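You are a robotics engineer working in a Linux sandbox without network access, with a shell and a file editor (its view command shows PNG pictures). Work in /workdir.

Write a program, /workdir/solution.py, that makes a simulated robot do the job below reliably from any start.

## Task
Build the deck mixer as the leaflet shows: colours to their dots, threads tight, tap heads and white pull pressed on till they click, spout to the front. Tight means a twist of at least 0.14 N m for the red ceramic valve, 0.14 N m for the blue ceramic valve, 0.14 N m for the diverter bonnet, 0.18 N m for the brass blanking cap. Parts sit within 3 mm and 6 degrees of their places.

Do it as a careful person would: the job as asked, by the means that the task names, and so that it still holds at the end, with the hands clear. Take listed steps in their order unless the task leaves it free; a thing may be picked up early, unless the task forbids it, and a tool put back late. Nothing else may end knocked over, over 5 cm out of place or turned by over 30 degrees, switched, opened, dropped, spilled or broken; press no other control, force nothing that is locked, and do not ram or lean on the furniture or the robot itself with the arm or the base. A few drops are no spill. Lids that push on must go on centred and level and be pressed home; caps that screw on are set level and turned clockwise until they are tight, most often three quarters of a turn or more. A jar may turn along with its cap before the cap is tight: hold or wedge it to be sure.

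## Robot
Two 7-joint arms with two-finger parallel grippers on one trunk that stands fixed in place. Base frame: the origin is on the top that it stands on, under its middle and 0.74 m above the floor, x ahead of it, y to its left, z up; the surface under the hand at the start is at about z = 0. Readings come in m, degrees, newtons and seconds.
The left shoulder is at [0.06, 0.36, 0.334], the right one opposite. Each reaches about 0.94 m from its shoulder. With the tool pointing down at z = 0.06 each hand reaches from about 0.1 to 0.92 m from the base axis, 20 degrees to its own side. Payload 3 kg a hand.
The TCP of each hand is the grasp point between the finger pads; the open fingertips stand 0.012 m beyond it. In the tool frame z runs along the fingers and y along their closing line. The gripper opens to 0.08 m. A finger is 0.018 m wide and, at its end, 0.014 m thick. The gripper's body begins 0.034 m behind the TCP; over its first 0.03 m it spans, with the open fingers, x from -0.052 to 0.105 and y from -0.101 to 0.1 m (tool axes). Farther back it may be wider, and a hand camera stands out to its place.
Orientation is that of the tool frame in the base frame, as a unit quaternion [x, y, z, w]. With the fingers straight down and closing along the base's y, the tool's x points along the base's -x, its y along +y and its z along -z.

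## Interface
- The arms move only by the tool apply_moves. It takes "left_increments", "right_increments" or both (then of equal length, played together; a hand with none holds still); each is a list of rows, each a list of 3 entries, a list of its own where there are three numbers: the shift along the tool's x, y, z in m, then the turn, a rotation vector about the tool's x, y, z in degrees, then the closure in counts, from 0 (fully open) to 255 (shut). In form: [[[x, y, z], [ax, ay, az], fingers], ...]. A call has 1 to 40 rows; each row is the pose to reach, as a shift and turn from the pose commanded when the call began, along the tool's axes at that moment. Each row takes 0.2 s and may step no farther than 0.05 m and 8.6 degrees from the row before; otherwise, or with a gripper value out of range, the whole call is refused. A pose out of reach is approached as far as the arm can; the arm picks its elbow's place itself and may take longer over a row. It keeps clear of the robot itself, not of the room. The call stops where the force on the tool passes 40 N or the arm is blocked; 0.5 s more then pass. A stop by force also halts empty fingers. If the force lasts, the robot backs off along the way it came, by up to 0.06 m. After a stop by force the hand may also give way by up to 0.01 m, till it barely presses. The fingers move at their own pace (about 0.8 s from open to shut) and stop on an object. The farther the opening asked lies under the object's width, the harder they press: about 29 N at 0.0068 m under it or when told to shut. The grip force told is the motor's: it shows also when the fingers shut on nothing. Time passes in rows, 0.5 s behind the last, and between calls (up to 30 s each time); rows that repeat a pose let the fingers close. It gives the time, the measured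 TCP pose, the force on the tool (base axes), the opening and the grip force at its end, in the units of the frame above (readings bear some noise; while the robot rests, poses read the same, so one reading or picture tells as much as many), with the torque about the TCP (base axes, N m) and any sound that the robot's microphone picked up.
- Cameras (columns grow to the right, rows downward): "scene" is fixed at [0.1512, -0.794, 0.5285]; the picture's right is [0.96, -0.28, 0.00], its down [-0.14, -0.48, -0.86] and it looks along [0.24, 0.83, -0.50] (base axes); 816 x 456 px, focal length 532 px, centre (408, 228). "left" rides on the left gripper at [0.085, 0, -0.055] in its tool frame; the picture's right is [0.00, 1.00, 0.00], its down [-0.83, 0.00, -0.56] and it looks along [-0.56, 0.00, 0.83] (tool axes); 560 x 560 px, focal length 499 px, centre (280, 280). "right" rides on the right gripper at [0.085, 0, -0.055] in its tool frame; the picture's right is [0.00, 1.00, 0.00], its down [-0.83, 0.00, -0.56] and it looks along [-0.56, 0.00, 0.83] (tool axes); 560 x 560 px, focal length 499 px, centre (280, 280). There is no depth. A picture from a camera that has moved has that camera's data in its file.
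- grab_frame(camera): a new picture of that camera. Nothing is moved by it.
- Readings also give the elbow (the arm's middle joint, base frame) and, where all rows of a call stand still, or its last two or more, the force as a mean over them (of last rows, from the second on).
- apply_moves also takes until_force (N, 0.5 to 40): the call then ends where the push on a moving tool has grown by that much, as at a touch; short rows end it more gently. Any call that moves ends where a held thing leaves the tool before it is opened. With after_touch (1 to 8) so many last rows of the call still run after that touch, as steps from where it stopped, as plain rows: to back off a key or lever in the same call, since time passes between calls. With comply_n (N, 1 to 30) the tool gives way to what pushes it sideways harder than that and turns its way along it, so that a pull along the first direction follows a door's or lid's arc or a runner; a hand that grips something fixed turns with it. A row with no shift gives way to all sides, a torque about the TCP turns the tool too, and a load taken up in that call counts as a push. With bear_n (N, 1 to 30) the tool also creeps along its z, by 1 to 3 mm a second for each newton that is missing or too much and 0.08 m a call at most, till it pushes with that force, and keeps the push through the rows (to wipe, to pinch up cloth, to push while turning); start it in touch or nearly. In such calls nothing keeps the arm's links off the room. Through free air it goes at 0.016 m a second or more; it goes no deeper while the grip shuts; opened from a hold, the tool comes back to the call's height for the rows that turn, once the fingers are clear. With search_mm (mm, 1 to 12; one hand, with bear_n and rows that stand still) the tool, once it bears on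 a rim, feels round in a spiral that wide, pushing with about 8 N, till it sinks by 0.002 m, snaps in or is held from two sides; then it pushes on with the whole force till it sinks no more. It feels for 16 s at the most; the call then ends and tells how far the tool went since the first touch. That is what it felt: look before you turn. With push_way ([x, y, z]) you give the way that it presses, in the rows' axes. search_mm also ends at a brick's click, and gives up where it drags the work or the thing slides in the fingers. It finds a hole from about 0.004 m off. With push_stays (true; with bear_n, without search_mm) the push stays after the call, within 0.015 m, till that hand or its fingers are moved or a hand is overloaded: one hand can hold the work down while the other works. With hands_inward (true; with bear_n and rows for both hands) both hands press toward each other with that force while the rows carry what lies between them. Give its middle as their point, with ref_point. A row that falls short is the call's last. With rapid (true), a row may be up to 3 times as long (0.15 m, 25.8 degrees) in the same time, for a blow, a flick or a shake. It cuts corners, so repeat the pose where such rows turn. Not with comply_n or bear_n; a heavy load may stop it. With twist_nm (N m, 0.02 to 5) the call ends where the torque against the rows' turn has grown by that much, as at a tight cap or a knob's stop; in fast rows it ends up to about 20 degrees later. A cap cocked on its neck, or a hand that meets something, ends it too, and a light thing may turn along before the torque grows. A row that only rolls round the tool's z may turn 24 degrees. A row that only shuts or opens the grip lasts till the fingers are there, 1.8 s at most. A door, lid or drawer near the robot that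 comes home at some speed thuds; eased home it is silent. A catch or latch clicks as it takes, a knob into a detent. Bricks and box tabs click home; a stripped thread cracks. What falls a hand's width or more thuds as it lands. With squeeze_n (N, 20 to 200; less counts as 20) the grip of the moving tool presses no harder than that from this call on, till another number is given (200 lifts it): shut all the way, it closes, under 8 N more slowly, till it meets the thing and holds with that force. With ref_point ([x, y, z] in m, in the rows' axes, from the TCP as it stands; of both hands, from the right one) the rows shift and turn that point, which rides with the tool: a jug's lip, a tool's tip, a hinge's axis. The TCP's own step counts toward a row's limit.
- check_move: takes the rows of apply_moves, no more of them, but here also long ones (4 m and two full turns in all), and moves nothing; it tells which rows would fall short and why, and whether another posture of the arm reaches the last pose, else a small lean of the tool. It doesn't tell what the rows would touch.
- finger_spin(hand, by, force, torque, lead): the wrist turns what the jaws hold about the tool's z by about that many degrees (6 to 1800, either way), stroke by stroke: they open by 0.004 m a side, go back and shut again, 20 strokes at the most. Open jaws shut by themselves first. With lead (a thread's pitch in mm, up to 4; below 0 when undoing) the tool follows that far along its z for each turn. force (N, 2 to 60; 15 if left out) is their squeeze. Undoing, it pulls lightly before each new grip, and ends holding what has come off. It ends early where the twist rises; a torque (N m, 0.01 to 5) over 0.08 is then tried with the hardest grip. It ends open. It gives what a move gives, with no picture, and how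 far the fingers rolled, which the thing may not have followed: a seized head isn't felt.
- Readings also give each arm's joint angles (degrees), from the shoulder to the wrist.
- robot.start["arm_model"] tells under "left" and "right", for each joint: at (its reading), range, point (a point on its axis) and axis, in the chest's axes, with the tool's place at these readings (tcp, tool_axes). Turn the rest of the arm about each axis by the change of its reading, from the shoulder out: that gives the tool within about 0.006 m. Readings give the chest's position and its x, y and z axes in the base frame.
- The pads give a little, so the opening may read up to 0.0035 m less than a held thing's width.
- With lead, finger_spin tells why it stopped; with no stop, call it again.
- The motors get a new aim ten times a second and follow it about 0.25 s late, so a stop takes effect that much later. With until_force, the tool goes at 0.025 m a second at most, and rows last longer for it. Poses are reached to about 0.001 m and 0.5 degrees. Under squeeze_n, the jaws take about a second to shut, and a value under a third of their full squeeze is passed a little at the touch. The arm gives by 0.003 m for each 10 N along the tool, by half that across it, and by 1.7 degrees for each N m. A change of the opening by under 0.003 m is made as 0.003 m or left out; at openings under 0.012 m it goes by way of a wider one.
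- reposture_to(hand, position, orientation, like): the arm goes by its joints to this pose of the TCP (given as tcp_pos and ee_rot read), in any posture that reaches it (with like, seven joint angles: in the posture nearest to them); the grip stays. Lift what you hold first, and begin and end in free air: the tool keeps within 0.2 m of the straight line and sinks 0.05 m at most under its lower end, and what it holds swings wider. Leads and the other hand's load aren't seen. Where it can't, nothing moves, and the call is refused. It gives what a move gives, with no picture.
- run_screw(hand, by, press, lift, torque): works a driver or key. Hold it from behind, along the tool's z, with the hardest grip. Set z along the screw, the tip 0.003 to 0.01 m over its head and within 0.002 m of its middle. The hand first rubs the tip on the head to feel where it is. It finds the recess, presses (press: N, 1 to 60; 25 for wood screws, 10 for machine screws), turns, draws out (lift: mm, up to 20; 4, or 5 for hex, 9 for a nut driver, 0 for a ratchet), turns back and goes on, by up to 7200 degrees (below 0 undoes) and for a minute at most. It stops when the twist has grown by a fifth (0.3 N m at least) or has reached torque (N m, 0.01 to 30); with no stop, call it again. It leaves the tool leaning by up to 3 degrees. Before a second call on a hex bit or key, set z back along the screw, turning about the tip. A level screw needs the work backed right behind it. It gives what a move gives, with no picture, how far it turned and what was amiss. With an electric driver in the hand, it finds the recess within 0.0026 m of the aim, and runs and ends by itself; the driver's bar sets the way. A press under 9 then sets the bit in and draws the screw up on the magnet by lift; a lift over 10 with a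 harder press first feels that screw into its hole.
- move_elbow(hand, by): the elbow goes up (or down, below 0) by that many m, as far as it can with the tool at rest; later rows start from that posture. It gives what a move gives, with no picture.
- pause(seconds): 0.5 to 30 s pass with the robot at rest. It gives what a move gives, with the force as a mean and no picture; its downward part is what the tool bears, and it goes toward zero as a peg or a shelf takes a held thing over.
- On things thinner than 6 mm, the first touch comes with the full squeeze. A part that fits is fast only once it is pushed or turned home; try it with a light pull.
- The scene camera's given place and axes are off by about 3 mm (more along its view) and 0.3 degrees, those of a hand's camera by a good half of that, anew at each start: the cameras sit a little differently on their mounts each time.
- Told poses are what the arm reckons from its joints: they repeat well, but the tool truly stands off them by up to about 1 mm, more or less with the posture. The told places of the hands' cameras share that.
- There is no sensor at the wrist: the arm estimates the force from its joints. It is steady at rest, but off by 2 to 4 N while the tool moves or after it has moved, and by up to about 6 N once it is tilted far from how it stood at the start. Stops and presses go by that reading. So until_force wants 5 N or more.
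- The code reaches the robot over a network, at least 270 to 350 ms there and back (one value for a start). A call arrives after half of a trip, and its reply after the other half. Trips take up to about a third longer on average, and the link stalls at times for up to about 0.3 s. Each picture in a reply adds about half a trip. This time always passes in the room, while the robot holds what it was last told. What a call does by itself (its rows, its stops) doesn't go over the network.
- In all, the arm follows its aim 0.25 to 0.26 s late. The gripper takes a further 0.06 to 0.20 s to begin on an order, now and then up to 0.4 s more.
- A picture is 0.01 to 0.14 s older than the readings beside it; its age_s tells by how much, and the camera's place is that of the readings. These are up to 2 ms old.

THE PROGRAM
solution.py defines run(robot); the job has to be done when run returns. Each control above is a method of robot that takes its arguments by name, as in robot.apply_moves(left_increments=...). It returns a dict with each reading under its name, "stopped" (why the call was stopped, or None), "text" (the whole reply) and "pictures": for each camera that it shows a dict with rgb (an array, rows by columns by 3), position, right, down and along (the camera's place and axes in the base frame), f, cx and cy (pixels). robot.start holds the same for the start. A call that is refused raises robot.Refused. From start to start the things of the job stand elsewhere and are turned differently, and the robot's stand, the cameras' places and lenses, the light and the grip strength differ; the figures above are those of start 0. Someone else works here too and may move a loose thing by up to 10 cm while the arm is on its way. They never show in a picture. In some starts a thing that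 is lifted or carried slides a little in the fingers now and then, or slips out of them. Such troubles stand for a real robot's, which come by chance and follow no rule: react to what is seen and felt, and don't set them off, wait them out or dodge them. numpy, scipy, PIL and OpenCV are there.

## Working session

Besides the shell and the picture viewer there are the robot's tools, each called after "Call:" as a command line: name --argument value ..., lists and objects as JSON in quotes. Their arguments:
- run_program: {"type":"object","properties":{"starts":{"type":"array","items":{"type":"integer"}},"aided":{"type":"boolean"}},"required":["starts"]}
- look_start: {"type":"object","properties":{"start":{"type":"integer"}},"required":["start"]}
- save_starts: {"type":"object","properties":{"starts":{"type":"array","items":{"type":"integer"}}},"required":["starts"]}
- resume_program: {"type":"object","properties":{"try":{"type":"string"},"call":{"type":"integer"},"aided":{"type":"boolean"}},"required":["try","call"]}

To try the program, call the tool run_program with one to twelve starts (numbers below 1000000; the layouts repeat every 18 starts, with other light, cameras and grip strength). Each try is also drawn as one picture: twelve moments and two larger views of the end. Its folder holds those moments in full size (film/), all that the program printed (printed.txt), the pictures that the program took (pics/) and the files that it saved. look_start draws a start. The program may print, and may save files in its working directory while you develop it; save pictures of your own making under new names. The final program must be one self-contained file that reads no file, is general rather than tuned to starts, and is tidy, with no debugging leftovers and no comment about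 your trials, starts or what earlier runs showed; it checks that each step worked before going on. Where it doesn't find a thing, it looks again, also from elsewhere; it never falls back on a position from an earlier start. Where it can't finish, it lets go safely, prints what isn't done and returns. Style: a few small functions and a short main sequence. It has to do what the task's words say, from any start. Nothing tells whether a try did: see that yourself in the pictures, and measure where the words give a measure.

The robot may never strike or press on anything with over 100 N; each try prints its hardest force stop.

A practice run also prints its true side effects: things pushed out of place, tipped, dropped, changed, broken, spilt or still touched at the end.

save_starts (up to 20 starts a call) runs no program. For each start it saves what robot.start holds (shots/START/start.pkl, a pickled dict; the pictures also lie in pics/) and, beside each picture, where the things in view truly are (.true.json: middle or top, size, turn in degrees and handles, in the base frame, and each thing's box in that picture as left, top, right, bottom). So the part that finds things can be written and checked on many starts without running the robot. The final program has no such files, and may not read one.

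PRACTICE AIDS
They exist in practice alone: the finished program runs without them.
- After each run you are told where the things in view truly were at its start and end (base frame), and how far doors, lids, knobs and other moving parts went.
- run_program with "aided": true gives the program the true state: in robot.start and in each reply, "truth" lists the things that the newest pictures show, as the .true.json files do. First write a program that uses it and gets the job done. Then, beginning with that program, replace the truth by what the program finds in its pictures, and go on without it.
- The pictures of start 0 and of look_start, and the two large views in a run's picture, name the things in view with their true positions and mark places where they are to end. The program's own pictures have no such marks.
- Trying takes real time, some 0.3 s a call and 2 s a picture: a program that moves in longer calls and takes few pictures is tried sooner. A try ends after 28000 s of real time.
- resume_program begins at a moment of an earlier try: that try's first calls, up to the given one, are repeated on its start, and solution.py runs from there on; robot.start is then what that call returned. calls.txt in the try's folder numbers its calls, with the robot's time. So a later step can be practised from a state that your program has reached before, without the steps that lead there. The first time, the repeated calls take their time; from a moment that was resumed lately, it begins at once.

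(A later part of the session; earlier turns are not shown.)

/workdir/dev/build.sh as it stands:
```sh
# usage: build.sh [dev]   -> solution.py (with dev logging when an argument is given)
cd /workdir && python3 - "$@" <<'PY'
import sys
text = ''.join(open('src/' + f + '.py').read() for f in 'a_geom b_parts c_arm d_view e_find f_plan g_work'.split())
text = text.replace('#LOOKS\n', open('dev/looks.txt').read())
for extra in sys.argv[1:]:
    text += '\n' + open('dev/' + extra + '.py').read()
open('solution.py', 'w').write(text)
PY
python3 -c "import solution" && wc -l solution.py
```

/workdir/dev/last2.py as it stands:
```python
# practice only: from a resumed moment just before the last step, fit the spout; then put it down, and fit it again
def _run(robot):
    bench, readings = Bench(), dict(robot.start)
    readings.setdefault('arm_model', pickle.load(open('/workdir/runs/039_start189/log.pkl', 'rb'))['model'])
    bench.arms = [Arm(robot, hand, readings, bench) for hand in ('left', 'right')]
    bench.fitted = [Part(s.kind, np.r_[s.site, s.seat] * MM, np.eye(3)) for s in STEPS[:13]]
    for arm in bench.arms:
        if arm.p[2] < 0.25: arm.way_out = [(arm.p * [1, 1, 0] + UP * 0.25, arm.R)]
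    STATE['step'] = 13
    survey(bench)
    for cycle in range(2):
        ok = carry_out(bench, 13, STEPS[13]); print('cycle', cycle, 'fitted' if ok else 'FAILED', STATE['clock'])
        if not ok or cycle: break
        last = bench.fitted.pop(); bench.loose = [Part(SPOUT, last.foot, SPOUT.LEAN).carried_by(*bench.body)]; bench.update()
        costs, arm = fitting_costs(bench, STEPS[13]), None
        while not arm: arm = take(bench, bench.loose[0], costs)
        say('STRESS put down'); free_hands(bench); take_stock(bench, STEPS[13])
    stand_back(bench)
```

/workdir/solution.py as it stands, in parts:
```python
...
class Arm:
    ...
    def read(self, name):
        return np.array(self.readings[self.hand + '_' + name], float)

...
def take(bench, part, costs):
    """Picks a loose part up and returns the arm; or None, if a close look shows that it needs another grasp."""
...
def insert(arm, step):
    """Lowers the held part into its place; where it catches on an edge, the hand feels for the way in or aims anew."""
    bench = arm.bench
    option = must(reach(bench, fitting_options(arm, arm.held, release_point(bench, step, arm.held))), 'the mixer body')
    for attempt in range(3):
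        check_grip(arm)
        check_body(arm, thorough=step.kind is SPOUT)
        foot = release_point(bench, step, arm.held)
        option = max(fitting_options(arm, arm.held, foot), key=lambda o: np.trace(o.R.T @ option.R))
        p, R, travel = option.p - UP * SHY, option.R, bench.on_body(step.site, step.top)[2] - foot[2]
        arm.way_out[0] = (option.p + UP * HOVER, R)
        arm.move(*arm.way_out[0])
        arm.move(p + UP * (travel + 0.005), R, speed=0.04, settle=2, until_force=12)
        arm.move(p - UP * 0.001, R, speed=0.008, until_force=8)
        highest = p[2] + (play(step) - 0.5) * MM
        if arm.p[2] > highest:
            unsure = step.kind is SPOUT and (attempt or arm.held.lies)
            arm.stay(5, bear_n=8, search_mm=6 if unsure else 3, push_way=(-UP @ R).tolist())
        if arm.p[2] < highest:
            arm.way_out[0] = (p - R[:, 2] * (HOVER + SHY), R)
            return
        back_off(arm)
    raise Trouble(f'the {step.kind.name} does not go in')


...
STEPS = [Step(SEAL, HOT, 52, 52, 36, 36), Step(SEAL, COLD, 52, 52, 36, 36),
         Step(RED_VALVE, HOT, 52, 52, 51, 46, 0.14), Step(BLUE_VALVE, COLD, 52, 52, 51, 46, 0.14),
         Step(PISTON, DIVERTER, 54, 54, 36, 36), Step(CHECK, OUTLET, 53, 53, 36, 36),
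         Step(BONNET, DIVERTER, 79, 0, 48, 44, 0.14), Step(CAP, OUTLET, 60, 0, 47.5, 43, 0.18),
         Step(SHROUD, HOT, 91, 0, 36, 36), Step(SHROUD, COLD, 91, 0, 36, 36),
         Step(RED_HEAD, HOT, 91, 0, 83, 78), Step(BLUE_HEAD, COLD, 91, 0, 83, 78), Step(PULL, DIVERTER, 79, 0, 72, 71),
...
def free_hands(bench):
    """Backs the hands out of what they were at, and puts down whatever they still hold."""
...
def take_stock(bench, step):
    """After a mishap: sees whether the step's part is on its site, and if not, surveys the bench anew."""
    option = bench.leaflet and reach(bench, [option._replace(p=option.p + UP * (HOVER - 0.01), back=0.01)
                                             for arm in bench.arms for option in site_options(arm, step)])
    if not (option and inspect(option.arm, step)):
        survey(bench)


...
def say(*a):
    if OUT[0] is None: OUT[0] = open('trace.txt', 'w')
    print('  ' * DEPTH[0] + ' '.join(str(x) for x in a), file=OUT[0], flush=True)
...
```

```bash
cd /workdir; grep -v '^\s*met' runs/042_start219/trace.txt | cut -c1-210 | head -70
```

```text
survey t0
   mat [ 345.1013 -195.4983    0.    ] yaw 0.03
   body [ 299.6969 -195.4       0.    ] yaw -0.01
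   leaflet [ 512.7282 -202.0556    0.    ] yaw 0.29
   <swivel spout foot [ 441.4 -499.9    6.6] mid [ 439.3 -499.9   42.6] tilt 3.3 hd -1>
   cameras [array([-0.8203,  1.0018, -0.1403]), array([-0.5858, -0.1561,  1.4193])]
carry_out 13 swivel spout@(0, 0) t2326
  place swivel spout@(0, 0) t2326
    fetch swivel spout@(0, 0) t2326
      fitting_costs -> {'left': 1.0, 'right': 294.3663} cpu 0.1
      take <swivel spout foot [ 441.4 -499.9    6.6] mid [ 439.3 -499.9   42.6] tilt 3.3 hd -1> {'left': 1.0, 'right': 294.3663} t2326
        reach -> <c294 right p [ 431.2 -499.7   97.2] yaw -1 lean 0> [-22.  -6.   1. 157.   0.  30. -20.] cpu 0.3
            pic 16 t2361 []
            pic 17 t2364 []
            pic 18 t2368 []
        seen_closely -> <swivel spout foot [ 441.8 -500.3    6.6] mid [ 439.7 -500.3   42.6] tilt 3.3 hd 1> cpu 0.6
              t2375 r apply {'until_force': 10} [ 431.7 -500.8  101.9] yaw 1.6 F [0.3 0.4 0.3] Tz 0.12 w 0.0399 g 0.0  
              t2376 r apply {'until_force': 10} [ 431.3 -500.7   96.9] yaw 1.1 F [ 0.5 -0.1  0. ] Tz 0.13 w 0.0399 g 0.0  
        close_in -> None cpu 0.0
            t2379 r apply {'squeeze_n': 30} [ 431.4 -500.8   97. ] yaw 1.1 F [0.3 0.  0.2] Tz 0.12 w 0.0211 g 26.1  
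        check_grip right <swivel spout foot [-10.4   0.3  90.4] mid [-8.3  0.3 54.4] tilt 176.7 hd 180> t2381
      take -> right cpu 1.0
    fetch -> right cpu 1.1
    insert right swivel spout@(0, 0) t2381
      reach -> <c0 right p [ 294.5 -195.4  131.8] yaw -0 lean 3> [-17. -53.  61. 168.  54.  63.  -5.] cpu 0.1
      check_grip right t2389
      check_body right t2389
            pic 19 t2389 []
            pic 20 t2392 []
        relocate_body -> True body [ 300.183  -195.6553    0.285 ] yaw -0.02 met 0.67 cpu 2.3
          t2400 r apply {'until_force': 12} [ 294.3 -195.4  157.5] yaw 0.1 F [-0.2  0.5 -1. ] Tz 0.04 w 0.0211 g 25.4  
          t2405 r apply {'until_force': 8} [ 295.6 -196.1  126.5] yaw -0.0 F [0.  0.2 2. ] Tz 0.02 w 0.0211 g 25.2  
    inspect right swivel spout@(0, 0) t2409
          pic 21 t2409 []
          pic 22 t2411 []
      on_site 2 views swivel spout@(0, 0) t2414
        relocate_body -> True body [ 300.0271 -195.8918    0.4111] yaw 0.03 met 0.70 cpu 2.6
        colour_share -> 0.7097 met 0.73 cpu 0.2
        colour_share -> 0.6935 met 0.74 cpu 0.0
        colour_share -> 0.6949 met 0.73 cpu 0.0
      on_site -> <swivel spout foot [ 0.8 -0.1 36.4] mid [-1.7 -0.  72.3] tilt 4.1 hd -1> cpu 3.5
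    inspect -> <swivel spout foot [ 0.8 -0.1 36.4] mid [-1.7 -0.  72.3] tilt 4.1 hd -1> cpu 3.6
  drive_home swivel spout@(0, 0) t2414
carry_out -> True cpu 7.3
fitting_costs -> {'left': 1.0, 'right': 230.9288} cpu 0.1
take <swivel spout foot [ 300.  -195.9   36.8] mid [ 298.  -195.9   72.7] tilt 3.3 hd 0> {'left': 1.0, 'right': 230.9288} t2414
  reach -> <c1 left p [ 289.8 -195.9  127.4] yaw 0 lean 0> [ 68.  19.   0. 116.  -0.  45.  68.] cpu 0.3
      pic 23 t2433 []
      pic 24 t2436 []
      pic 25 t2440 []
  seen_closely -> <swivel spout foot [ 299.1 -197.2   36.8] mid [ 297.1 -197.2   72.7] tilt 3.3 hd 1> cpu 0.7
        t2447 l apply {'until_force': 10} [ 288.7 -197.5  131.6] yaw 1.5 F [ 0.7 -0.4  1.8] Tz 0.11 w 0.0399 g 0.1  
        t2449 l apply {'until_force': 10} [ 288.8 -197.   127.7] yaw 1.0 F [-0.7 -0.1  1.8] Tz 0.07 w 0.0399 g 0.0  
  close_in -> None cpu 0.0
      t2451 l apply {'squeeze_n': 30} [ 288.8 -197.   127.8] yaw 1.0 F [-0.9 -0.1  1.9] Tz 0.08 w 0.0211 g 25.1  
  check_grip left <swivel spout foot [-9.8 -0.2 91.1] mid [-7.9 -0.3 55.1] tilt 177.0 hd 180> t2453
take -> left cpu 1.2
STRESS put down
free_hands t2453
  put_down left {'left': 1, 'right': 1} t2455
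      REFUSED it slipped out of the fingers [ 25.1   4.    2.1 139.7  -0.4  38.6   2.7] [ 16.   2.   3. 145.  -1.  36. -10.] [0.4855 0.1426 0.1725] [0.4833721827122276, 0.21093981088651048, 0.1563728485608266]
    !! reach TROUBLE it slipped out of the fingers
  !! put_down TROUBLE it slipped out of the fingers
!! free_hands TROUBLE it slipped out of the fingers
Traceback (most recent call last):
  File "solution.py", line 1905, in run
    try: _run(robot)
         ~~~~^^^^^^^
  File "solution.py", line 1926, in _run
    say('STRESS put down'); free_hands(bench); take_stock(bench, STEPS[13])
```

```bash
cd /workdir; python3 - <<'EOF'
s = open('dev/last2.py').read()
s = s.replace("range(2)", "range(3)").replace("if not ok or cycle: break", "if not ok or cycle == 2: break")
s = s.replace('''        while not arm: arm = take(bench, bench.loose[0], costs)
        say('STRESS put down'); free_hands(bench); take_stock(bench, STEPS[13])
''', '''        try:
            while not arm: arm = take(bench, bench.loose[0], costs)
            say('STRESS put down'); free_hands(bench)
        except Trouble as t: print('stress', t); free_hands(bench)
        take_stock(bench, STEPS[13])
''')
open('dev/last2.py', 'w').write(s)
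EOF
sh dev/build.sh trace last2; grep -n "^_run = run\|^def _run" solution.py; tail -14 solution.py
```

```text
1930 solution.py
1901:_run = run
1911:def _run(robot):
        if arm.p[2] < 0.25: arm.way_out = [(arm.p * [1, 1, 0] + UP * 0.25, arm.R)]
    STATE['step'] = 13
    survey(bench)
    for cycle in range(3):
        ok = carry_out(bench, 13, STEPS[13]); print('cycle', cycle, 'fitted' if ok else 'FAILED', STATE['clock'])
        if not ok or cycle == 2: break
        last = bench.fitted.pop(); bench.loose = [Part(SPOUT, last.foot, SPOUT.LEAN).carried_by(*bench.body)]; bench.update()
        costs, arm = fitting_costs(bench, STEPS[13]), None
        try:
            while not arm: arm = take(bench, bench.loose[0], costs)
            say('STRESS put down'); free_hands(bench)
        except Trouble as t: print('stress', t); free_hands(bench)
        take_stock(bench, STEPS[13])
    stand_back(bench)
```

Call:
resume_program --try "041_start219" --call 1187 --aided false

```text
start 219: the program ran to its end; ended at 3062 s after 423 calls; force stops 0; side effects: none; picture: runs/043_start219/film.png
truly, at the start (base frame, m): chrome mixer body middle [0.317, -0.195, 0.034], turned -90.0 degrees; black seat seal middle [0.22, -0.046, 0.011], turned -122.0 degrees; black seat seal middle [0.19, -0.576, 0.005], turned 2.0 degrees; chrome shroud middle [0.502, -0.509, 0.022], turned -84.0 degrees; diverter piston middle [0.465, -0.281, 0.028], turned -125.0 degrees; green check valve middle [0.388, -0.107, 0.018], turned 90.0 degrees; swivel spout middle [0.391, -0.5, 0.068], turned -90.0 degrees; red ceramic valve middle [0.319, -0.579, 0.013], turned 14.0 degrees; red tap head middle [0.33, 0.09, 0.019], turned -90.0 degrees; blue ceramic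 valve middle [0.267, 0.093, 0.019], turned 11.0 degrees; blue tap head middle [0.255, -0.515, 0.019], turned -90.0 degrees; diverter bonnet middle [0.507, 0.205, 0.008], turned 17.0 degrees; white diverter pull middle [0.415, 0.11, 0.015], turned -90.0 degrees; brass blanking cap middle [0.415, -0.415, 0.017], turned -90.0 degrees; mixer leaflet middle [0.61, -0.202, 0.133], turned -90.0 degrees; green parts board middle [0.345, -0.195, 0.015], turned -90.0 degrees
truly, at the end (base frame, m): chrome mixer body middle [0.316, -0.196, 0.034], turned -90.0 degrees; chrome shroud middle [0.3, -0.097, 0.055], turned -155.0 degrees; chrome shroud middle [0.3, -0.296, 0.055], turned -91.0 degrees; swivel spout middle [0.25, -0.196, 0.098], turned -90.0 degrees; red tap head middle [0.3, -0.096, 0.091], turned -103.0 degrees; blue tap head middle [0.3, -0.296, 0.091], turned 14.0 degrees; diverter bonnet middle [0.342, -0.16, 0.052], turned 30.0 degrees; white diverter pull middle [0.342, -0.161, 0.08], turned -60.0 degrees; brass blanking cap middle [0.342, -0.232, 0.053], turned -57.0 degrees
cycle 0 fitted 2412.3
cycle 1 fitted 2730.4
cycle 2 fitted 3041.8
```

```bash
cd /workdir; grep -v '^\s*met' runs/043_start219/trace.txt | grep -E "STRESS|TROUBLE|seen_closely|in_fingers|on_site ->|search_mm|until_force': 8|reach ->|<swivel spout foot.*hd -?[0-9]+>$|carry_out ->" | cut -c1-200 | tail -60; sh dev/build.sh; mkdir -p dev/old/src_044 && cp src/*.py solution.py dev/old/src_044/; md5sum solution.py; grep -nE "open\(|pickle|truth|say\(" solution.py
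```

```text
   <swivel spout foot [ 441.5 -500.     6.6] mid [ 439.4 -499.9   42.6] tilt 3.3 hd -1>
        reach -> <c293 right p [ 431.3 -499.7   97.2] yaw -1 lean 0> [-18.  -6.  -2. 157.  -1.  29. -18.] cpu 0.2
        seen_closely -> <swivel spout foot [ 441.6 -500.2    6.6] mid [ 439.5 -500.3   42.6] tilt 3.3 hd 2> cpu 0.6
      reach -> <c0 right p [ 294.6 -195.4  132.3] yaw 0 lean 3> [-17. -54.  61. 168.  54.  63.  -5.] cpu 0.2
          t2403 r apply {'until_force': 8} [ 295.  -196.1  127.6] yaw 0.3 F [0.3 0.3 0.2] Tz 0.03 w 0.0211 g 25.7  
      on_site -> <swivel spout foot [ 0.7 -0.1 37. ] mid [-1.6  0.1 73. ] tilt 3.6 hd -2> cpu 3.9
carry_out -> True cpu 7.8
  reach -> <c1 left p [ 289.7 -195.9  128. ] yaw -0 lean 0> [ 67.  19.   0. 115.  -0.  46.  68.] cpu 0.3
  seen_closely -> <swivel spout foot [ 299.  -197.    37.4] mid [ 297.  -196.9   73.4] tilt 3.3 hd -2> cpu 0.5
STRESS put down
    reach -> <c14 left p [480.6 212.5  96.3] yaw -30 lean 3> [ 21.   2.  -2. 145.  -1.  35. -10.] cpu 2.1
  reach -> <c18 left p [ 299.9 -195.9  182.4] yaw 180 lean 0> [  76.   20.  -10.  114.    5.   46. -117.] cpu 0.1
     <swivel spout foot [500.1 198.2  18.8] mid [466.5 185.9  14.6] tilt 96.7 hd -70>
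        reach -> <c300 right p [438.5 175.7  22. ] yaw 20 lean 30> [ 75.  36. -22. 118. -53.   8.  91.] cpu 0.6
        seen_closely -> <swivel spout foot [499.8 199.7  18.2] mid [466.  187.5  16.3] tilt 93.1 hd -70> cpu 0.6
      reach -> <c0 right p [ 308.3 -197.8  106.6] yaw -0 lean 63> [ 15.  16.   3. 126.  16. 100.  12.] cpu 0.9
          t2645 r apply {'until_force': 8} [ 308.4 -196.3  101.7] yaw -0.3 F [ 0.2  1.4 -3. ] Tz 0.07 w 0.0206 g 26.8  
        reach -> <c1 left p [ 299.  -186.2  126.7] yaw -89 lean 0> [ 72.  19.  -6. 117.   3.  45. -24.] cpu 0.4
        seen_closely -> <swivel spout foot [ 298.9 -198.8   36.1] mid [ 299.  -196.8   72.1] tilt 3.3 hd -94> cpu 0.6
      reach -> <c0 left p [ 294.3 -196.1  132.1] yaw 0 lean 3> [ 59.  20.   7. 114.   0.  48.  66.] cpu 0.2
          t2717 l apply {'until_force': 8} [ 293.1 -196.8  126.2] yaw 0.3 F [0.6 2.4 2.3] Tz 0.02 w 0.0211 g 25.3  
      on_site -> <swivel spout foot [ 0.5 -0.1 36.6] mid [-1.6 -0.2 72.5] tilt 3.2 hd 3> cpu 5.6
carry_out -> True cpu 16.2
  reach -> <c1 left p [ 288.7 -197.2  127.8] yaw -0 lean 0> [ 68.  19.  -1. 115.   0.  46.  67.] cpu 0.1
  seen_closely -> <swivel spout foot [ 299.4 -197.4   37.2] mid [ 297.3 -197.6   73.2] tilt 3.3 hd 4> cpu 0.6
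STRESS put down
    reach -> <c17 left p [479.9 210.   96.9] yaw -0 lean 3> [ 23.   2.  -4. 145.   2.  36.  18.] cpu 2.4
  reach -> <c18 left p [ 298.9 -197.2  182.7] yaw 180 lean 0> [  76.   20.  -10.  114.    5.   47. -116.] cpu 0.2
     <swivel spout foot [508.8 207.6  16.8] mid [483.8 233.6  15.9] tilt 91.3 hd 44>
        reach -> <c300 right p [463.1 255.2  16. ] yaw -46 lean 30> [ 91.  75. -48.  57.  20.  71. 105.] cpu 1.1
        seen_closely -> <swivel spout foot [509.6 208.1  18.5] mid [485.3 234.6  16.3] tilt 93.6 hd 43> cpu 0.4
      reach -> <c0 right p [ 302.6 -195.5  106.4] yaw -0 lean 64> [ 20.  16.  -2. 126.  17. 100.  11.] cpu 1.6
          t2960 r apply {'until_force': 8} [ 302.8 -195.5  102. ] yaw -0.5 F [-0.3  1.  -1.1] Tz -0.04 w 0.0207 g 27.6  
        reach -> <c1 left p [ 299.3 -206.   127.2] yaw -93 lean 0> [ 53.  22.  15. 112.  -7.  46. -21.] cpu 0.3
        seen_closely -> <swivel spout foot [ 298.7 -197.9   36.6] mid [ 298.8 -200.    72.5] tilt 3.3 hd 93> cpu 0.6
          in_fingers -> <swivel spout foot [10.1 -0.5 90.2] mid [ 8.7 -0.3 54.2] tilt 177.9 hd 0> cpu 0.2
      reach -> <c18 left p [ 293.4 -196.   132.1] yaw -179 lean 2> [  72.   20.   -6.  114.    5.   47. -116.] cpu 0.2
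        in_fingers -> <swivel spout foot [ 9.4  0.8 90.5] mid [ 8.1  0.9 54.5] tilt 177.9 hd 0> cpu 0.2
          t3029 l apply {'until_force': 8} [ 291.1 -197.2  127.2] yaw -179.8 F [ 0.  -0.4  2.6] Tz -0.05 w 0.0211 g 25.7  
      on_site -> <swivel spout foot [-0.2  0.2 36. ] mid [-2.1  0.1 71.9] tilt 3.0 hd 3> cpu 5.5
carry_out -> True cpu 17.2
1824 solution.py
75e739808cf8678a497a284f002d6f64  solution.py
```

```bash
cd /workdir; md5sum solution.py; wc -l solution.py; python3 -c "import ast;ast.parse(open('solution.py').read());print('ok')"
```

```text
75e739808cf8678a497a284f002d6f64  solution.py
1824 solution.py
ok
```

Call:
run_program --starts '[237,243,247,250,238,239,240,246,251,234,245,248]' --aided false

```text
start 237: the program ran to its end; ended at 2268 s after 1199 calls; force stops 0; side effects: none; picture: runs/044_start237/film.png
truly, at the start (base frame, m): chrome mixer body middle [0.317, -0.195, 0.034], turned -90.0 degrees; black seat seal middle [0.22, -0.046, 0.011], turned -122.0 degrees; black seat seal middle [0.19, -0.576, 0.005], turned 2.0 degrees; chrome shroud middle [0.502, -0.509, 0.022], turned -84.0 degrees; diverter piston middle [0.465, -0.281, 0.028], turned -125.0 degrees; green check valve middle [0.388, -0.107, 0.018], turned 90.0 degrees; swivel spout middle [0.391, -0.5, 0.068], turned -90.0 degrees; red ceramic valve middle [0.319, -0.579, 0.013], turned 14.0 degrees; red tap head middle [0.33, 0.09, 0.019], turned -90.0 degrees; blue ceramic valve middle [0.267, 0.093, 0.019], turned 11.0 degrees; blue tap head middle [0.255, -0.515, 0.019], turned -90.0 degrees; diverter bonnet middle [0.507, 0.205, 0.008], turned 17.0 degrees; white diverter pull middle [0.415, 0.11, 0.015], turned -90.0 degrees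; brass blanking cap middle [0.415, -0.415, 0.017], turned -90.0 degrees; mixer leaflet middle [0.61, -0.202, 0.133], turned -90.0 degrees; green parts board middle [0.345, -0.195, 0.015], turned -90.0 degrees
truly, at the end (base frame, m): chrome mixer body middle [0.317, -0.194, 0.034], turned -90.0 degrees; chrome shroud middle [0.301, -0.095, 0.055], turned -171.0 degrees; chrome shroud middle [0.3, -0.294, 0.055], turned -175.0 degrees; diverter piston middle [0.342, -0.159, 0.057], turned -126.0 degrees; swivel spout middle [0.251, -0.194, 0.098], turned -90.0 degrees; red tap head middle [0.3, -0.094, 0.091], turned -59.0 degrees; blue tap head middle [0.3, -0.294, 0.091], turned 120.0 degrees; diverter bonnet middle [0.342, -0.159, 0.052], turned 32.0 degrees; white diverter pull middle [0.342, -0.159, 0.08], turned -89.0 degrees; brass blanking cap middle [0.342, -0.231, 0.053], turned -91.0 degrees
truly, parts that move: boot dryer key slides from 0 (shut) to 4 (open) mm: -0 at the start, -0 to -0 on the way, -0 at the end
brass blanking cap: the brass blanking cap is not where it was
The mixer is built.

start 243: the program ran to its end; ended at 2642 s after 1452 calls; force stops 0; side effects: none; picture: runs/044_start243/film.png
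truly, at the start (base frame, m): chrome mixer body middle [0.317, -0.195, 0.034], turned -90.0 degrees; black seat seal middle [0.172, -0.039, 0.005], turned 175.0 degrees; chrome shroud middle [0.194, 0.048, 0.023], turned 169.0 degrees; black seat seal middle [0.208, -0.594, 0.005], turned 119.0 degrees; chrome shroud middle [0.399, -0.615, 0.019], turned 93.0 degrees; diverter piston middle [0.441, -0.169, 0.028], turned -158.0 degrees; green check valve middle [0.426, -0.288, 0.018], turned 92.0 degrees; swivel spout middle [0.391, -0.5, 0.068], turned -90.0 degrees; red ceramic valve middle [0.31, -0.57, 0.012], turned -5.0 degrees; red tap head middle [0.33, 0.09, 0.019], turned -90.0 degrees; blue ceramic valve middle [0.204, 0.124, 0.019], turned -161.0 degrees; blue tap head middle [0.255, -0.515, 0.019], turned -90.0 degrees; diverter bonnet middle [0.5, 0.053, 0.011], turned 55.0 degrees; white diverter pull middle [0.4, 0.12, 0.015], turned -124.0 degrees; brass blanking cap middle [0.424, -0.243, 0.017], turned 82.0 degrees; mixer leaflet middle [0.606, -0.224, 0.133], turned -92.0 degrees
truly, at the end (base frame, m): chrome mixer body middle [0.314, -0.194, 0.034], turned -90.0 degrees; chrome shroud middle [0.298, -0.094, 0.055], turned -86.0 degrees; chrome shroud middle [0.298, -0.294, 0.055], turned -178.0 degrees; diverter piston middle [0.34, -0.158, 0.057], turned -146.0 degrees; swivel spout middle [0.249, -0.194, 0.098], turned -90.0 degrees; red tap head middle [0.298, -0.094, 0.091], turned -42.0 degrees; blue tap head middle [0.298, -0.294, 0.092], turned 137.0 degrees; diverter bonnet middle [0.34, -0.158, 0.052], turned -37.0 degrees; white diverter pull middle [0.34, -0.158, 0.08], turned -81.0 degrees; brass blanking cap middle [0.34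, -0.23, 0.053], turned 86.0 degrees
black seat seal: the black seat seal is not in the fingers as it should be
brass blanking cap: it slipped out of the fingers
red tap head: it slipped out of the fingers
The mixer is built.

start 247: the program ran to its end; ended at 2200 s after 1138 calls; force stops 0; side effects: none; picture: runs/044_start247/film.png
truly, at the start (base frame, m): chrome mixer body middle [0.317, -0.195, 0.034], turned -90.0 degrees; black seat seal middle [0.337, 0.022, 0.011], turned 108.0 degrees; black seat seal middle [0.174, -0.58, 0.005], turned -136.0 degrees; chrome shroud middle [0.383, -0.603, 0.019], turned -77.0 degrees; diverter piston middle [0.476, 0.012, 0.028], turned -170.0 degrees; green check valve middle [0.475, -0.089, 0.018], turned -153.0 degrees; swivel spout middle [0.391, -0.5, 0.068], turned -90.0 degrees; red ceramic valve middle [0.281, -0.59, 0.013], turned -86.0 degrees; red tap head middle [0.33, 0.09, 0.019], turned -90.0 degrees; blue ceramic valve middle [0.231, 0.125, 0.019], turned 28.0 degrees; blue tap head middle [0.255, -0.515, 0.019], turned -90.0 degrees; diverter bonnet middle [0.476, 0.163, 0.012], turned 167.0 degrees; white diverter pull middle [0.419, 0.072, 0.015], turned -34.0 degrees; brass blanking cap middle [0.436, -0.366, 0.017], turned -96.0 degrees; mixer leaflet middle [0.612, -0.111, 0.133], turned -89.0 degrees; green parts board middle [0.345, -0.195, 0.015], turned -90.0 degrees
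truly, at the end (base frame, m): chrome mixer body middle [0.315, -0.194, 0.034], turned -91.0 degrees; chrome shroud middle [0.3, -0.094, 0.055], turned -41.0 degrees; chrome shroud middle [0.296, -0.294, 0.055], turned -2.0 degrees; diverter piston middle [0.341, -0.159, 0.057], turned -169.0 degrees; swivel spout middle [0.249, -0.194, 0.098], turned -91.0 degrees; red tap head middle [0.299, -0.094, 0.091], turned -46.0 degrees; blue tap head middle [0.297, -0.294, 0.091], turned 75.0 degrees; diverter bonnet middle [0.34, -0.159, 0.052], turned 95.0 degrees; white diverter pull middle [0.341, -0.159, 0.08], turned -33.0 degrees; brass blanking cap middle [0.34, -0.231, 0.053], turned -109.0 degrees
green check valve: the green check valve is not in the fingers as it should be
The mixer is built.

start 250: the program ran to its end; ended at 2717 s after 1463 calls; force stops 1, the hardest at 40 N; side effects: none; picture: runs/044_start250/film.png
truly, at the start (base frame, m): chrome mixer body middle [0.317, -0.195, 0.034], turned -90.0 degrees; chrome shroud middle [0.192, 0.039, 0.022], turned -76.0 degrees; black seat seal middle [0.187, -0.579, 0.005], turned -58.0 degrees; chrome shroud middle [0.352, -0.611, 0.019], turned -37.0 degrees; diverter piston middle [0.472, -0.007, 0.028], turned 109.0 degrees; green check valve middle [0.404, -0.2, 0.018], turned -95.0 degrees; swivel spout middle [0.391, -0.5, 0.068], turned -90.0 degrees; red ceramic valve middle [0.255, -0.445, 0.029], turned -90.0 degrees; red tap head middle [0.33, 0.09, 0.019], turned -90.0 degrees; blue ceramic valve middle [0.236, 0.167, 0.013], turned -7.0 degrees; blue tap head middle [0.255, -0.515, 0.019], turned -90.0 degrees; diverter bonnet middle [0.44, 0.233, 0.008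], turned 145.0 degrees; white diverter pull middle [0.415, 0.12, 0.015], turned -27.0 degrees; brass blanking cap middle [0.463, -0.162, 0.017], turned 17.0 degrees; mixer leaflet middle [0.613, -0.198, 0.133], turned -93.0 degrees; green parts board middle [0.345, -0.195, 0.015], turned -90.0 degrees
truly, at the end (base frame, m): chrome mixer body middle [0.318, -0.196, 0.034], turned -91.0 degrees; chrome shroud middle [0.302, -0.095, 0.055], turned 120.0 degrees; chrome shroud middle [0.3, -0.296, 0.055], turned 54.0 degrees; diverter piston middle [0.343, -0.161, 0.057], turned 141.0 degrees; swivel spout middle [0.252, -0.196, 0.098], turned -91.0 degrees; red tap head middle [0.302, -0.096, 0.091], turned -113.0 degrees; blue tap head middle [0.3, -0.296, 0.091], turned 121.0 degrees; diverter bonnet middle [0.343, -0.16, 0.052], turned 165.0 degrees; white diverter pull middle [0.343, -0.161, 0.08], turned -12.0 degrees; brass blanking cap middle [0.343, -0.232, 0.053], turned 19.0 degrees
red ceramic valve: it slipped out of the fingers
blue ceramic valve: it slipped out of the fingers
red tap head: the red tap head is not in the fingers as it should be
The mixer is built.

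start 238: the program ran to its end; ended at 2012 s after 1063 calls; force stops 0; side effects: none; picture: runs/044_start238/film.png
truly, at the start (base frame, m): chrome mixer body middle [0.266, -0.045, 0.034], turned -90.0 degrees; chrome shroud middle [0.264, 0.159, 0.025], turned 33.0 degrees; black seat seal middle [0.205, -0.23, 0.011], turned -90.0 degrees; chrome shroud middle [0.389, -0.282, 0.025], turned 15.0 degrees; diverter piston middle [0.375, -0.101, 0.028], turned -24.0 degrees; green check valve middle [0.405, -0.209, 0.018], turned 37.0 degrees; swivel spout middle [0.341, -0.35, 0.068], turned -90.0 degrees; red ceramic valve middle [0.328, -0.463, 0.013], turned 151.0 degrees; red tap head middle [0.28, 0.24, 0.019], turned -90.0 degrees; blue tap head middle [0.205, -0.365, 0.019], turned -90.0 degrees; diverter bonnet middle [0.447, 0.226, 0.012], turned 116.0 degrees; white diverter pull middle [0.385, 0.24, 0.015], turned -176.0 degrees; brass blanking cap middle [0.365, 0.039, 0.017], turned 42.0 degrees; mixer leaflet middle [0.559, -0.05, 0.133], turned -89.0 degrees
truly, at the end (base frame, m): chrome mixer body middle [0.265, -0.044, 0.034], turned -90.0 degrees; chrome shroud middle [0.25, 0.056, 0.055], turned -12.0 degrees; chrome shroud middle [0.248, -0.144, 0.055], turned 120.0 degrees; diverter piston middle [0.291, -0.008, 0.057], turned 65.0 degrees; swivel spout middle [0.2, -0.044, 0.098], turned -90.0 degrees; red tap head middle [0.249, 0.056, 0.092], turned -153.0 degrees; blue tap head middle [0.248, -0.144, 0.092], turned 74.0 degrees; diverter bonnet middle [0.291, -0.008, 0.052], turned 113.0 degrees; white diverter pull middle [0.291, -0.008, 0.08], turned 154.0 degrees; brass blanking cap middle [0.291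, -0.08, 0.053], turned 150.0 degrees
truly, parts that move: boot dryer key slides from 0 (shut) to 4 (open) mm: -0 at the start, -0 to -0 on the way, -0 at the end
The mixer is built.

start 239: the program ran to its end; ended at 1894 s after 1035 calls; force stops 0; side effects: none; picture: runs/044_start239/film.png
truly, at the start (base frame, m): chrome mixer body middle [0.316, 0.005, 0.034], turned -90.0 degrees; black seat seal middle [0.279, 0.209, 0.011], turned 57.0 degrees; chrome shroud middle [0.178, 0.221, 0.019], turned -13.0 degrees; black seat seal middle [0.255, -0.18, 0.011], turned -90.0 degrees; chrome shroud middle [0.44, -0.425, 0.019], turned 71.0 degrees; diverter piston middle [0.43, 0.124, 0.028], turned -109.0 degrees; green check valve middle [0.407, -0.106, 0.018], turned 81.0 degrees; swivel spout middle [0.391, -0.3, 0.068], turned -90.0 degrees; red ceramic valve middle [0.252, -0.389, 0.013], turned -111.0 degrees; red tap head middle [0.33, 0.29, 0.019], turned -90.0 degrees; blue ceramic valve middle [0.182, 0.3, 0.013], turned -100.0 degrees; blue tap head middle [0.255, -0.315, 0.019], turned -90.0 degrees; diverter bonnet middle [0.384, 0.436, 0.008], turned -112.0 degrees; white diverter pull middle [0.415, 0.31, 0.015], turned -90.0 degrees; brass blanking cap middle [0.453, -0.005, 0.017], turned -75.0 degrees; mixer leaflet middle [0.605, 0.001, 0.133], turned -91.0 degrees
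truly, at the end (base frame, m): chrome mixer body middle [0.316, 0.005, 0.034], turned -91.0 degrees; chrome shroud middle [0.3, 0.105, 0.055], turned -178.0 degrees; chrome shroud middle [0.298, -0.095, 0.055], turned 102.0 degrees; swivel spout middle [0.251, 0.008, 0.099], turned -92.0 degrees; red tap head middle [0.301, 0.105, 0.092], turned -150.0 degrees; blue tap head middle [0.298, -0.095, 0.091], turned 30.0 degrees; diverter bonnet middle [0.342, 0.041, 0.052], turned -171.0 degrees; white diverter pull middle [0.342, 0.041, 0.08], turned -165.0 degrees; brass blanking cap middle [0.341, -0.031, 0.053], turned -73.0 degrees
The mixer is built.

start 240: the program ran to its end; ended at 1834 s after 999 calls; force stops 0; side effects: none; picture: runs/044_start240/film.png
truly, at the start (base frame, m): chrome mixer body middle [0.266, 0.055, 0.034], turned -90.0 degrees; black seat seal middle [0.123, 0.235, 0.005], turned 73.0 degrees; chrome shroud middle [0.201, 0.267, 0.025], turned 179.0 degrees; black seat seal middle [0.205, -0.13, 0.011], turned -90.0 degrees; chrome shroud middle [0.28, -0.145, 0.025], turned -90.0 degrees; diverter piston middle [0.325, 0.223, 0.028], turned -15.0 degrees; green check valve middle [0.382, 0.091, 0.018], turned -147.0 degrees; swivel spout middle [0.341, -0.25, 0.068], turned -90.0 degrees; red ceramic valve middle [0.205, -0.195, 0.029], turned -90.0 degrees; red tap head middle [0.28, 0.34, 0.019], turned -90.0 degrees; blue tap head middle [0.205, -0.265, 0.019], turned -90.0 degrees; diverter bonnet middle [0.461, 0.326, 0.008], turned 75.0 degrees; white diverter pull middle [0.365, 0.36, 0.015], turned -90.0 degrees; brass blanking cap middle [0.409, -0.123, 0.017], turned -26.0 degrees; mixer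 leaflet middle [0.557, 0.009, 0.133], turned -89.0 degrees
truly, at the end (base frame, m): chrome mixer body middle [0.266, 0.056, 0.034], turned -90.0 degrees; chrome shroud middle [0.25, 0.157, 0.055], turned 99.0 degrees; chrome shroud middle [0.249, -0.044, 0.055], turned 0.0 degrees; swivel spout middle [0.2, 0.059, 0.099], turned -92.0 degrees; red tap head middle [0.25, 0.156, 0.091], turned 155.0 degrees; blue tap head middle [0.248, -0.044, 0.091], turned 18.0 degrees; diverter bonnet middle [0.291, 0.092, 0.052], turned 90.0 degrees; white diverter pull middle [0.291, 0.092, 0.08], turned -149.0 degrees; brass blanking cap middle [0.291, 0.02, 0.053], turned -37.0 degrees
The mixer is built.

start 246: the program ran to its end; ended at 1995 s after 1034 calls; force stops 0; side effects: none; picture: runs/044_start246/film.png
truly, at the start (base frame, m): chrome mixer body middle [0.266, -0.045, 0.034], turned -90.0 degrees; black seat seal middle [0.164, 0.127, 0.011], turned -123.0 degrees; chrome shroud middle [0.227, 0.14, 0.025], turned 36.0 degrees; black seat seal middle [0.205, -0.23, 0.011], turned -90.0 degrees; chrome shroud middle [0.28, -0.245, 0.025], turned -90.0 degrees; diverter piston middle [0.431, -0.173, 0.028], turned -25.0 degrees; green check valve middle [0.31, 0.114, 0.018], turned 18.0 degrees; swivel spout middle [0.341, -0.35, 0.068], turned -90.0 degrees; red ceramic valve middle [0.205, -0.295, 0.029], turned -90.0 degrees; red tap head middle [0.28, 0.24, 0.019], turned -90.0 degrees; blue ceramic valve middle [0.195, 0.297, 0.019], turned -124.0 degrees; blue tap head middle [0.205, -0.365, 0.019], turned -90.0 degrees; diverter bonnet middle [0.283, 0.372, 0.008], turned -142.0 degrees; white diverter pull middle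 [0.365, 0.26, 0.015], turned -90.0 degrees; brass blanking cap middle [0.401, -0.064, 0.017], turned -158.0 degrees; mixer leaflet middle [0.56, -0.045, 0.133], turned -90.0 degrees
truly, at the end (base frame, m): chrome mixer body middle [0.266, -0.045, 0.034], turned -91.0 degrees; chrome shroud middle [0.251, 0.056, 0.055], turned -40.0 degrees; chrome shroud middle [0.249, -0.144, 0.055], turned -60.0 degrees; diverter piston middle [0.292, -0.008, 0.057], turned -11.0 degrees; swivel spout middle [0.201, -0.046, 0.099], turned -89.0 degrees; red tap head middle [0.251, 0.056, 0.091], turned -165.0 degrees; blue tap head middle [0.249, -0.144, 0.091], turned 89.0 degrees; diverter bonnet middle [0.292, -0.009, 0.052], turned 180.0 degrees; white diverter pull middle [0.292, -0.008, 0.08], turned -120.0 degrees; brass blanking cap middle [0.291, -0.081, 0.053], turned -157.0 degrees
The mixer is built.

start 251: the program ran to its end; ended at 2350 s after 1233 calls; force stops 1, the hardest at 40 N; side effects: none; picture: runs/044_start251/film.png
truly, at the start (base frame, m): chrome mixer body middle [0.307, -0.106, 0.034], turned -89.0 degrees; black seat seal middle [0.188, 0.089, 0.009], turned 62.0 degrees; chrome shroud middle [0.317, 0.094, 0.025], turned -89.0 degrees; black seat seal middle [0.249, -0.292, 0.011], turned -89.0 degrees; chrome shroud middle [0.494, -0.398, 0.022], turned 94.0 degrees; diverter piston middle [0.501, 0.011, 0.015], turned -101.0 degrees; green check valve middle [0.493, -0.3, 0.007], turned 105.0 degrees; swivel spout middle [0.388, -0.409, 0.068], turned -89.0 degrees; red ceramic valve middle [0.251, -0.357, 0.029], turned -89.0 degrees; red tap head middle [0.315, 0.179, 0.019], turned -89.0 degrees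; blue ceramic valve middle [0.197, 0.191, 0.019], turned -107.0 degrees; blue tap head middle [0.252, -0.427, 0.019], turned -89.0 degrees; diverter bonnet middle [0.327, 0.344, 0.008], turned 21.0 degrees; white diverter pull middle [0.399, 0.201, 0.015], turned -89.0 degrees; brass blanking cap middle [0.444, -0.059, 0.017], turned 163.0 degrees; mixer leaflet middle [0.612, -0.041, 0.133], turned -87.0 degrees
truly, at the end (base frame, m): chrome mixer body middle [0.308, -0.107, 0.034], turned -90.0 degrees; chrome shroud middle [0.291, -0.006, 0.055], turned -44.0 degrees; chrome shroud middle [0.292, -0.208, 0.055], turned -10.0 degrees; diverter piston middle [0.333, -0.071, 0.057], turned 169.0 degrees; swivel spout middle [0.242, -0.105, 0.099], turned -91.0 degrees; red tap head middle [0.291, -0.007, 0.091], turned -164.0 degrees; blue tap head middle [0.292, -0.207, 0.091], turned 166.0 degrees; diverter bonnet middle [0.333, -0.071, 0.052], turned -53.0 degrees; white diverter pull middle [0.333, -0.071, 0.08], turned -87.0 degrees; brass blanking cap middle [0.333, -0.143, 0.053], turned 164.0 degrees
diverter piston: stopped in row 1 (left hand): the force on the tool passed its limit at 40 N (the readings are from after the stop); the commanded pose is now the measured one
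The mixer is built.

start 234: the program ran to its end; ended at 1690 s after 909 calls; force stops 0; side effects: none; picture: runs/044_start234/film.png
truly, at the start (base frame, m): chrome mixer body middle [0.313, -0.037, 0.034], turned -91.0 degrees; black seat seal middle [0.228, 0.186, 0.011], turned 30.0 degrees; chrome shroud middle [0.329, 0.163, 0.025], turned -91.0 degrees; black seat seal middle [0.25, -0.221, 0.011], turned -91.0 degrees; chrome shroud middle [0.325, -0.237, 0.025], turned -91.0 degrees; diverter piston middle [0.413, 0.024, 0.028], turned 55.0 degrees; green check valve middle [0.468, -0.153, 0.018], turned 166.0 degrees; swivel spout middle [0.384, -0.343, 0.068], turned -91.0 degrees; red ceramic valve middle [0.249, -0.286, 0.029], turned -91.0 degrees; red tap head middle [0.33, 0.248, 0.019], turned -91.0 degrees; blue ceramic valve middle [0.214, 0.287, 0.019], turned 116.0 degrees; blue tap head middle [0.248, -0.356, 0.019], turned -91.0 degrees; diverter bonnet middle [0.484, 0.224, 0.014], turned 77.0 degrees; white diverter pull middle [0.415, 0.267, 0.015], turned -91.0 degrees; brass blanking cap middle [0.429, -0.109, 0.017], turned 95.0 degrees; mixer leaflet middle [0.603, -0.093, 0.133], turned -90.0 degrees
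truly, at the end (base frame, m): chrome mixer body middle [0.313, -0.037, 0.034], turned -91.0 degrees; chrome shroud middle [0.299, 0.064, 0.055], turned -121.0 degrees; chrome shroud middle [0.295, -0.137, 0.055], turned -61.0 degrees; diverter piston middle [0.339, -0.002, 0.057], turned 84.0 degrees; swivel spout middle [0.247, -0.035, 0.098], turned -91.0 degrees; red tap head middle [0.298, 0.064, 0.091], turned -149.0 degrees; blue tap head middle [0.294, -0.136, 0.091], turned 44.0 degrees; diverter bonnet middle [0.339, -0.001, 0.052], turned 90.0 degrees; white diverter pull middle [0.339, -0.002, 0.08], turned -91.0 degrees; brass blanking cap middle [0.337, -0.073, 0.053], turned 64.0 degrees
truly, parts that move: boot dryer key slides from 0 (shut) to 4 (open) mm: -0 at the start, -0 to -0 on the way, -0 at the end
The mixer is built.

start 245: the program ran to its end; ended at 2038 s after 1088 calls; force stops 0; side effects: none; picture: runs/044_start245/film.png
truly, at the start (base frame, m): chrome mixer body middle [0.317, -0.145, 0.034], turned -90.0 degrees; black seat seal middle [0.327, 0.048, 0.011], turned 19.0 degrees; black seat seal middle [0.255, -0.33, 0.011], turned -90.0 degrees; chrome shroud middle [0.33, -0.345, 0.025], turned -90.0 degrees; diverter piston middle [0.382, 0.015, 0.028], turned 20.0 degrees; green check valve middle [0.422, -0.028, 0.018], turned -118.0 degrees; swivel spout middle [0.391, -0.45, 0.068], turned -90.0 degrees; red ceramic valve middle [0.32, -0.524, 0.013], turned -180.0 degrees; red tap head middle [0.33, 0.14, 0.019], turned -90.0 degrees; blue ceramic valve middle [0.251, 0.171, 0.019], turned 132.0 degrees; blue tap head middle [0.255, -0.465, 0.019], turned -90.0 degrees; diverter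 bonnet middle [0.481, 0.122, 0.014], turned -100.0 degrees; white diverter pull middle [0.415, 0.16, 0.015], turned -90.0 degrees; brass blanking cap middle [0.43, -0.221, 0.017], turned -4.0 degrees; mixer leaflet middle [0.617, -0.1, 0.133], turned -90.0 degrees; green parts board middle [0.345, -0.145, 0.015], turned -90.0 degrees
truly, at the end (base frame, m): chrome mixer body middle [0.316, -0.145, 0.034], turned -91.0 degrees; chrome shroud middle [0.301, -0.045, 0.055], turned -129.0 degrees; chrome shroud middle [0.298, -0.245, 0.055], turned 0.0 degrees; diverter piston middle [0.342, -0.11, 0.057], turned 33.0 degrees; swivel spout middle [0.251, -0.146, 0.099], turned -89.0 degrees; red tap head middle [0.301, -0.045, 0.091], turned -147.0 degrees; blue tap head middle [0.298, -0.245, 0.091], turned 134.0 degrees; diverter bonnet middle [0.342, -0.109, 0.052], turned -75.0 degrees; white diverter pull middle [0.342, -0.11, 0.08], turned -75.0 degrees; brass blanking cap middle [0.341, -0.181, 0.053], turned 11.0 degrees
brass blanking cap: it slipped out of the fingers
The mixer is built.

start 248: the program ran to its end; ended at 1926 s after 1037 calls; force stops 1, the hardest at 40 N; side effects: none; picture: runs/044_start248/film.png
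truly, at the start (base frame, m): chrome mixer body middle [0.316, 0.105, 0.034], turned -90.0 degrees; black seat seal middle [0.26, 0.27, 0.011], turned 96.0 degrees; chrome shroud middle [0.19, 0.274, 0.022], turned 64.0 degrees; black seat seal middle [0.248, -0.293, 0.005], turned 159.0 degrees; chrome shroud middle [0.509, -0.232, 0.019], turned 88.0 degrees; diverter piston middle [0.466, 0.118, 0.028], turned 155.0 degrees; green check valve middle [0.441, -0.026, 0.018], turned -52.0 degrees; swivel spout middle [0.391, -0.2, 0.068], turned -90.0 degrees; red ceramic valve middle [0.255, -0.145, 0.029], turned -90.0 degrees; red tap head middle [0.33, 0.39, 0.019], turned -90.0 degrees; blue ceramic valve middle [0.257, 0.42, 0.019], turned 165.0 degrees; blue tap head middle [0.255, -0.215, 0.019], turned -90.0 degrees; diverter bonnet middle [0.433, 0.513, 0.008], turned -150.0 degrees; white diverter pull middle [0.415, 0.41, 0.015], turned -90.0 degrees; brass blanking cap middle [0.412, 0.028, 0.017], turned 151.0 degrees; mixer leaflet middle [0.614, 0.088, 0.133], turned -92.0 degrees
truly, at the end (base frame, m): chrome mixer body middle [0.315, 0.105, 0.034], turned -91.0 degrees; chrome shroud middle [0.3, 0.205, 0.055], turned -40.0 degrees; chrome shroud middle [0.297, 0.006, 0.055], turned 148.0 degrees; swivel spout middle [0.25, 0.107, 0.099], turned -92.0 degrees; red tap head middle [0.3, 0.205, 0.091], turned -136.0 degrees; blue tap head middle [0.298, 0.005, 0.091], turned 31.0 degrees; diverter bonnet middle [0.341, 0.141, 0.052], turned 146.0 degrees; white diverter pull middle [0.341, 0.141, 0.08], turned -105.0 degrees; brass blanking cap middle [0.34, 0.069, 0.053], turned 164.0 degrees
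swivel spout: it slipped out of the fingers
The mixer is built.
```

```bash
cd /workdir; md5sum solution.py; ls runs | grep ^044; ls runs/044_start250; for s in 250 251 248; do echo "== $s"; cat runs/044_start$s/printed.txt; grep -n -i -E "40 N|limit|blocked" runs/044_start$s/calls.txt | cut -c1-400 | head; done; head -5 runs/044_start250/calls.txt | cut -c1-400
```

```text
75e739808cf8678a497a284f002d6f64  solution.py
044_start234
044_start237
044_start238
044_start239
044_start240
044_start243
044_start245
044_start246
044_start247
044_start248
044_start250
044_start251
calls.txt
film
film.png
pics
printed.txt
solution.py
== 250
red ceramic valve: it slipped out of the fingers
blue ceramic valve: it slipped out of the fingers
red tap head: the red tap head is not in the fingers as it should be
The mixer is built.
== 251
diverter piston: stopped in row 1 (left hand): the force on the tool passed its limit at 40 N (the readings are from after the stop); the commanded pose is now the measured one
The mixer is built.
== 248
swivel spout: it slipped out of the fingers
The mixer is built.
1 1.2 s apply_moves
2 2.2 s apply_moves
3 4.4 s reposture_to
4 6.5 s reposture_to
5 8.0 s apply_moves
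```

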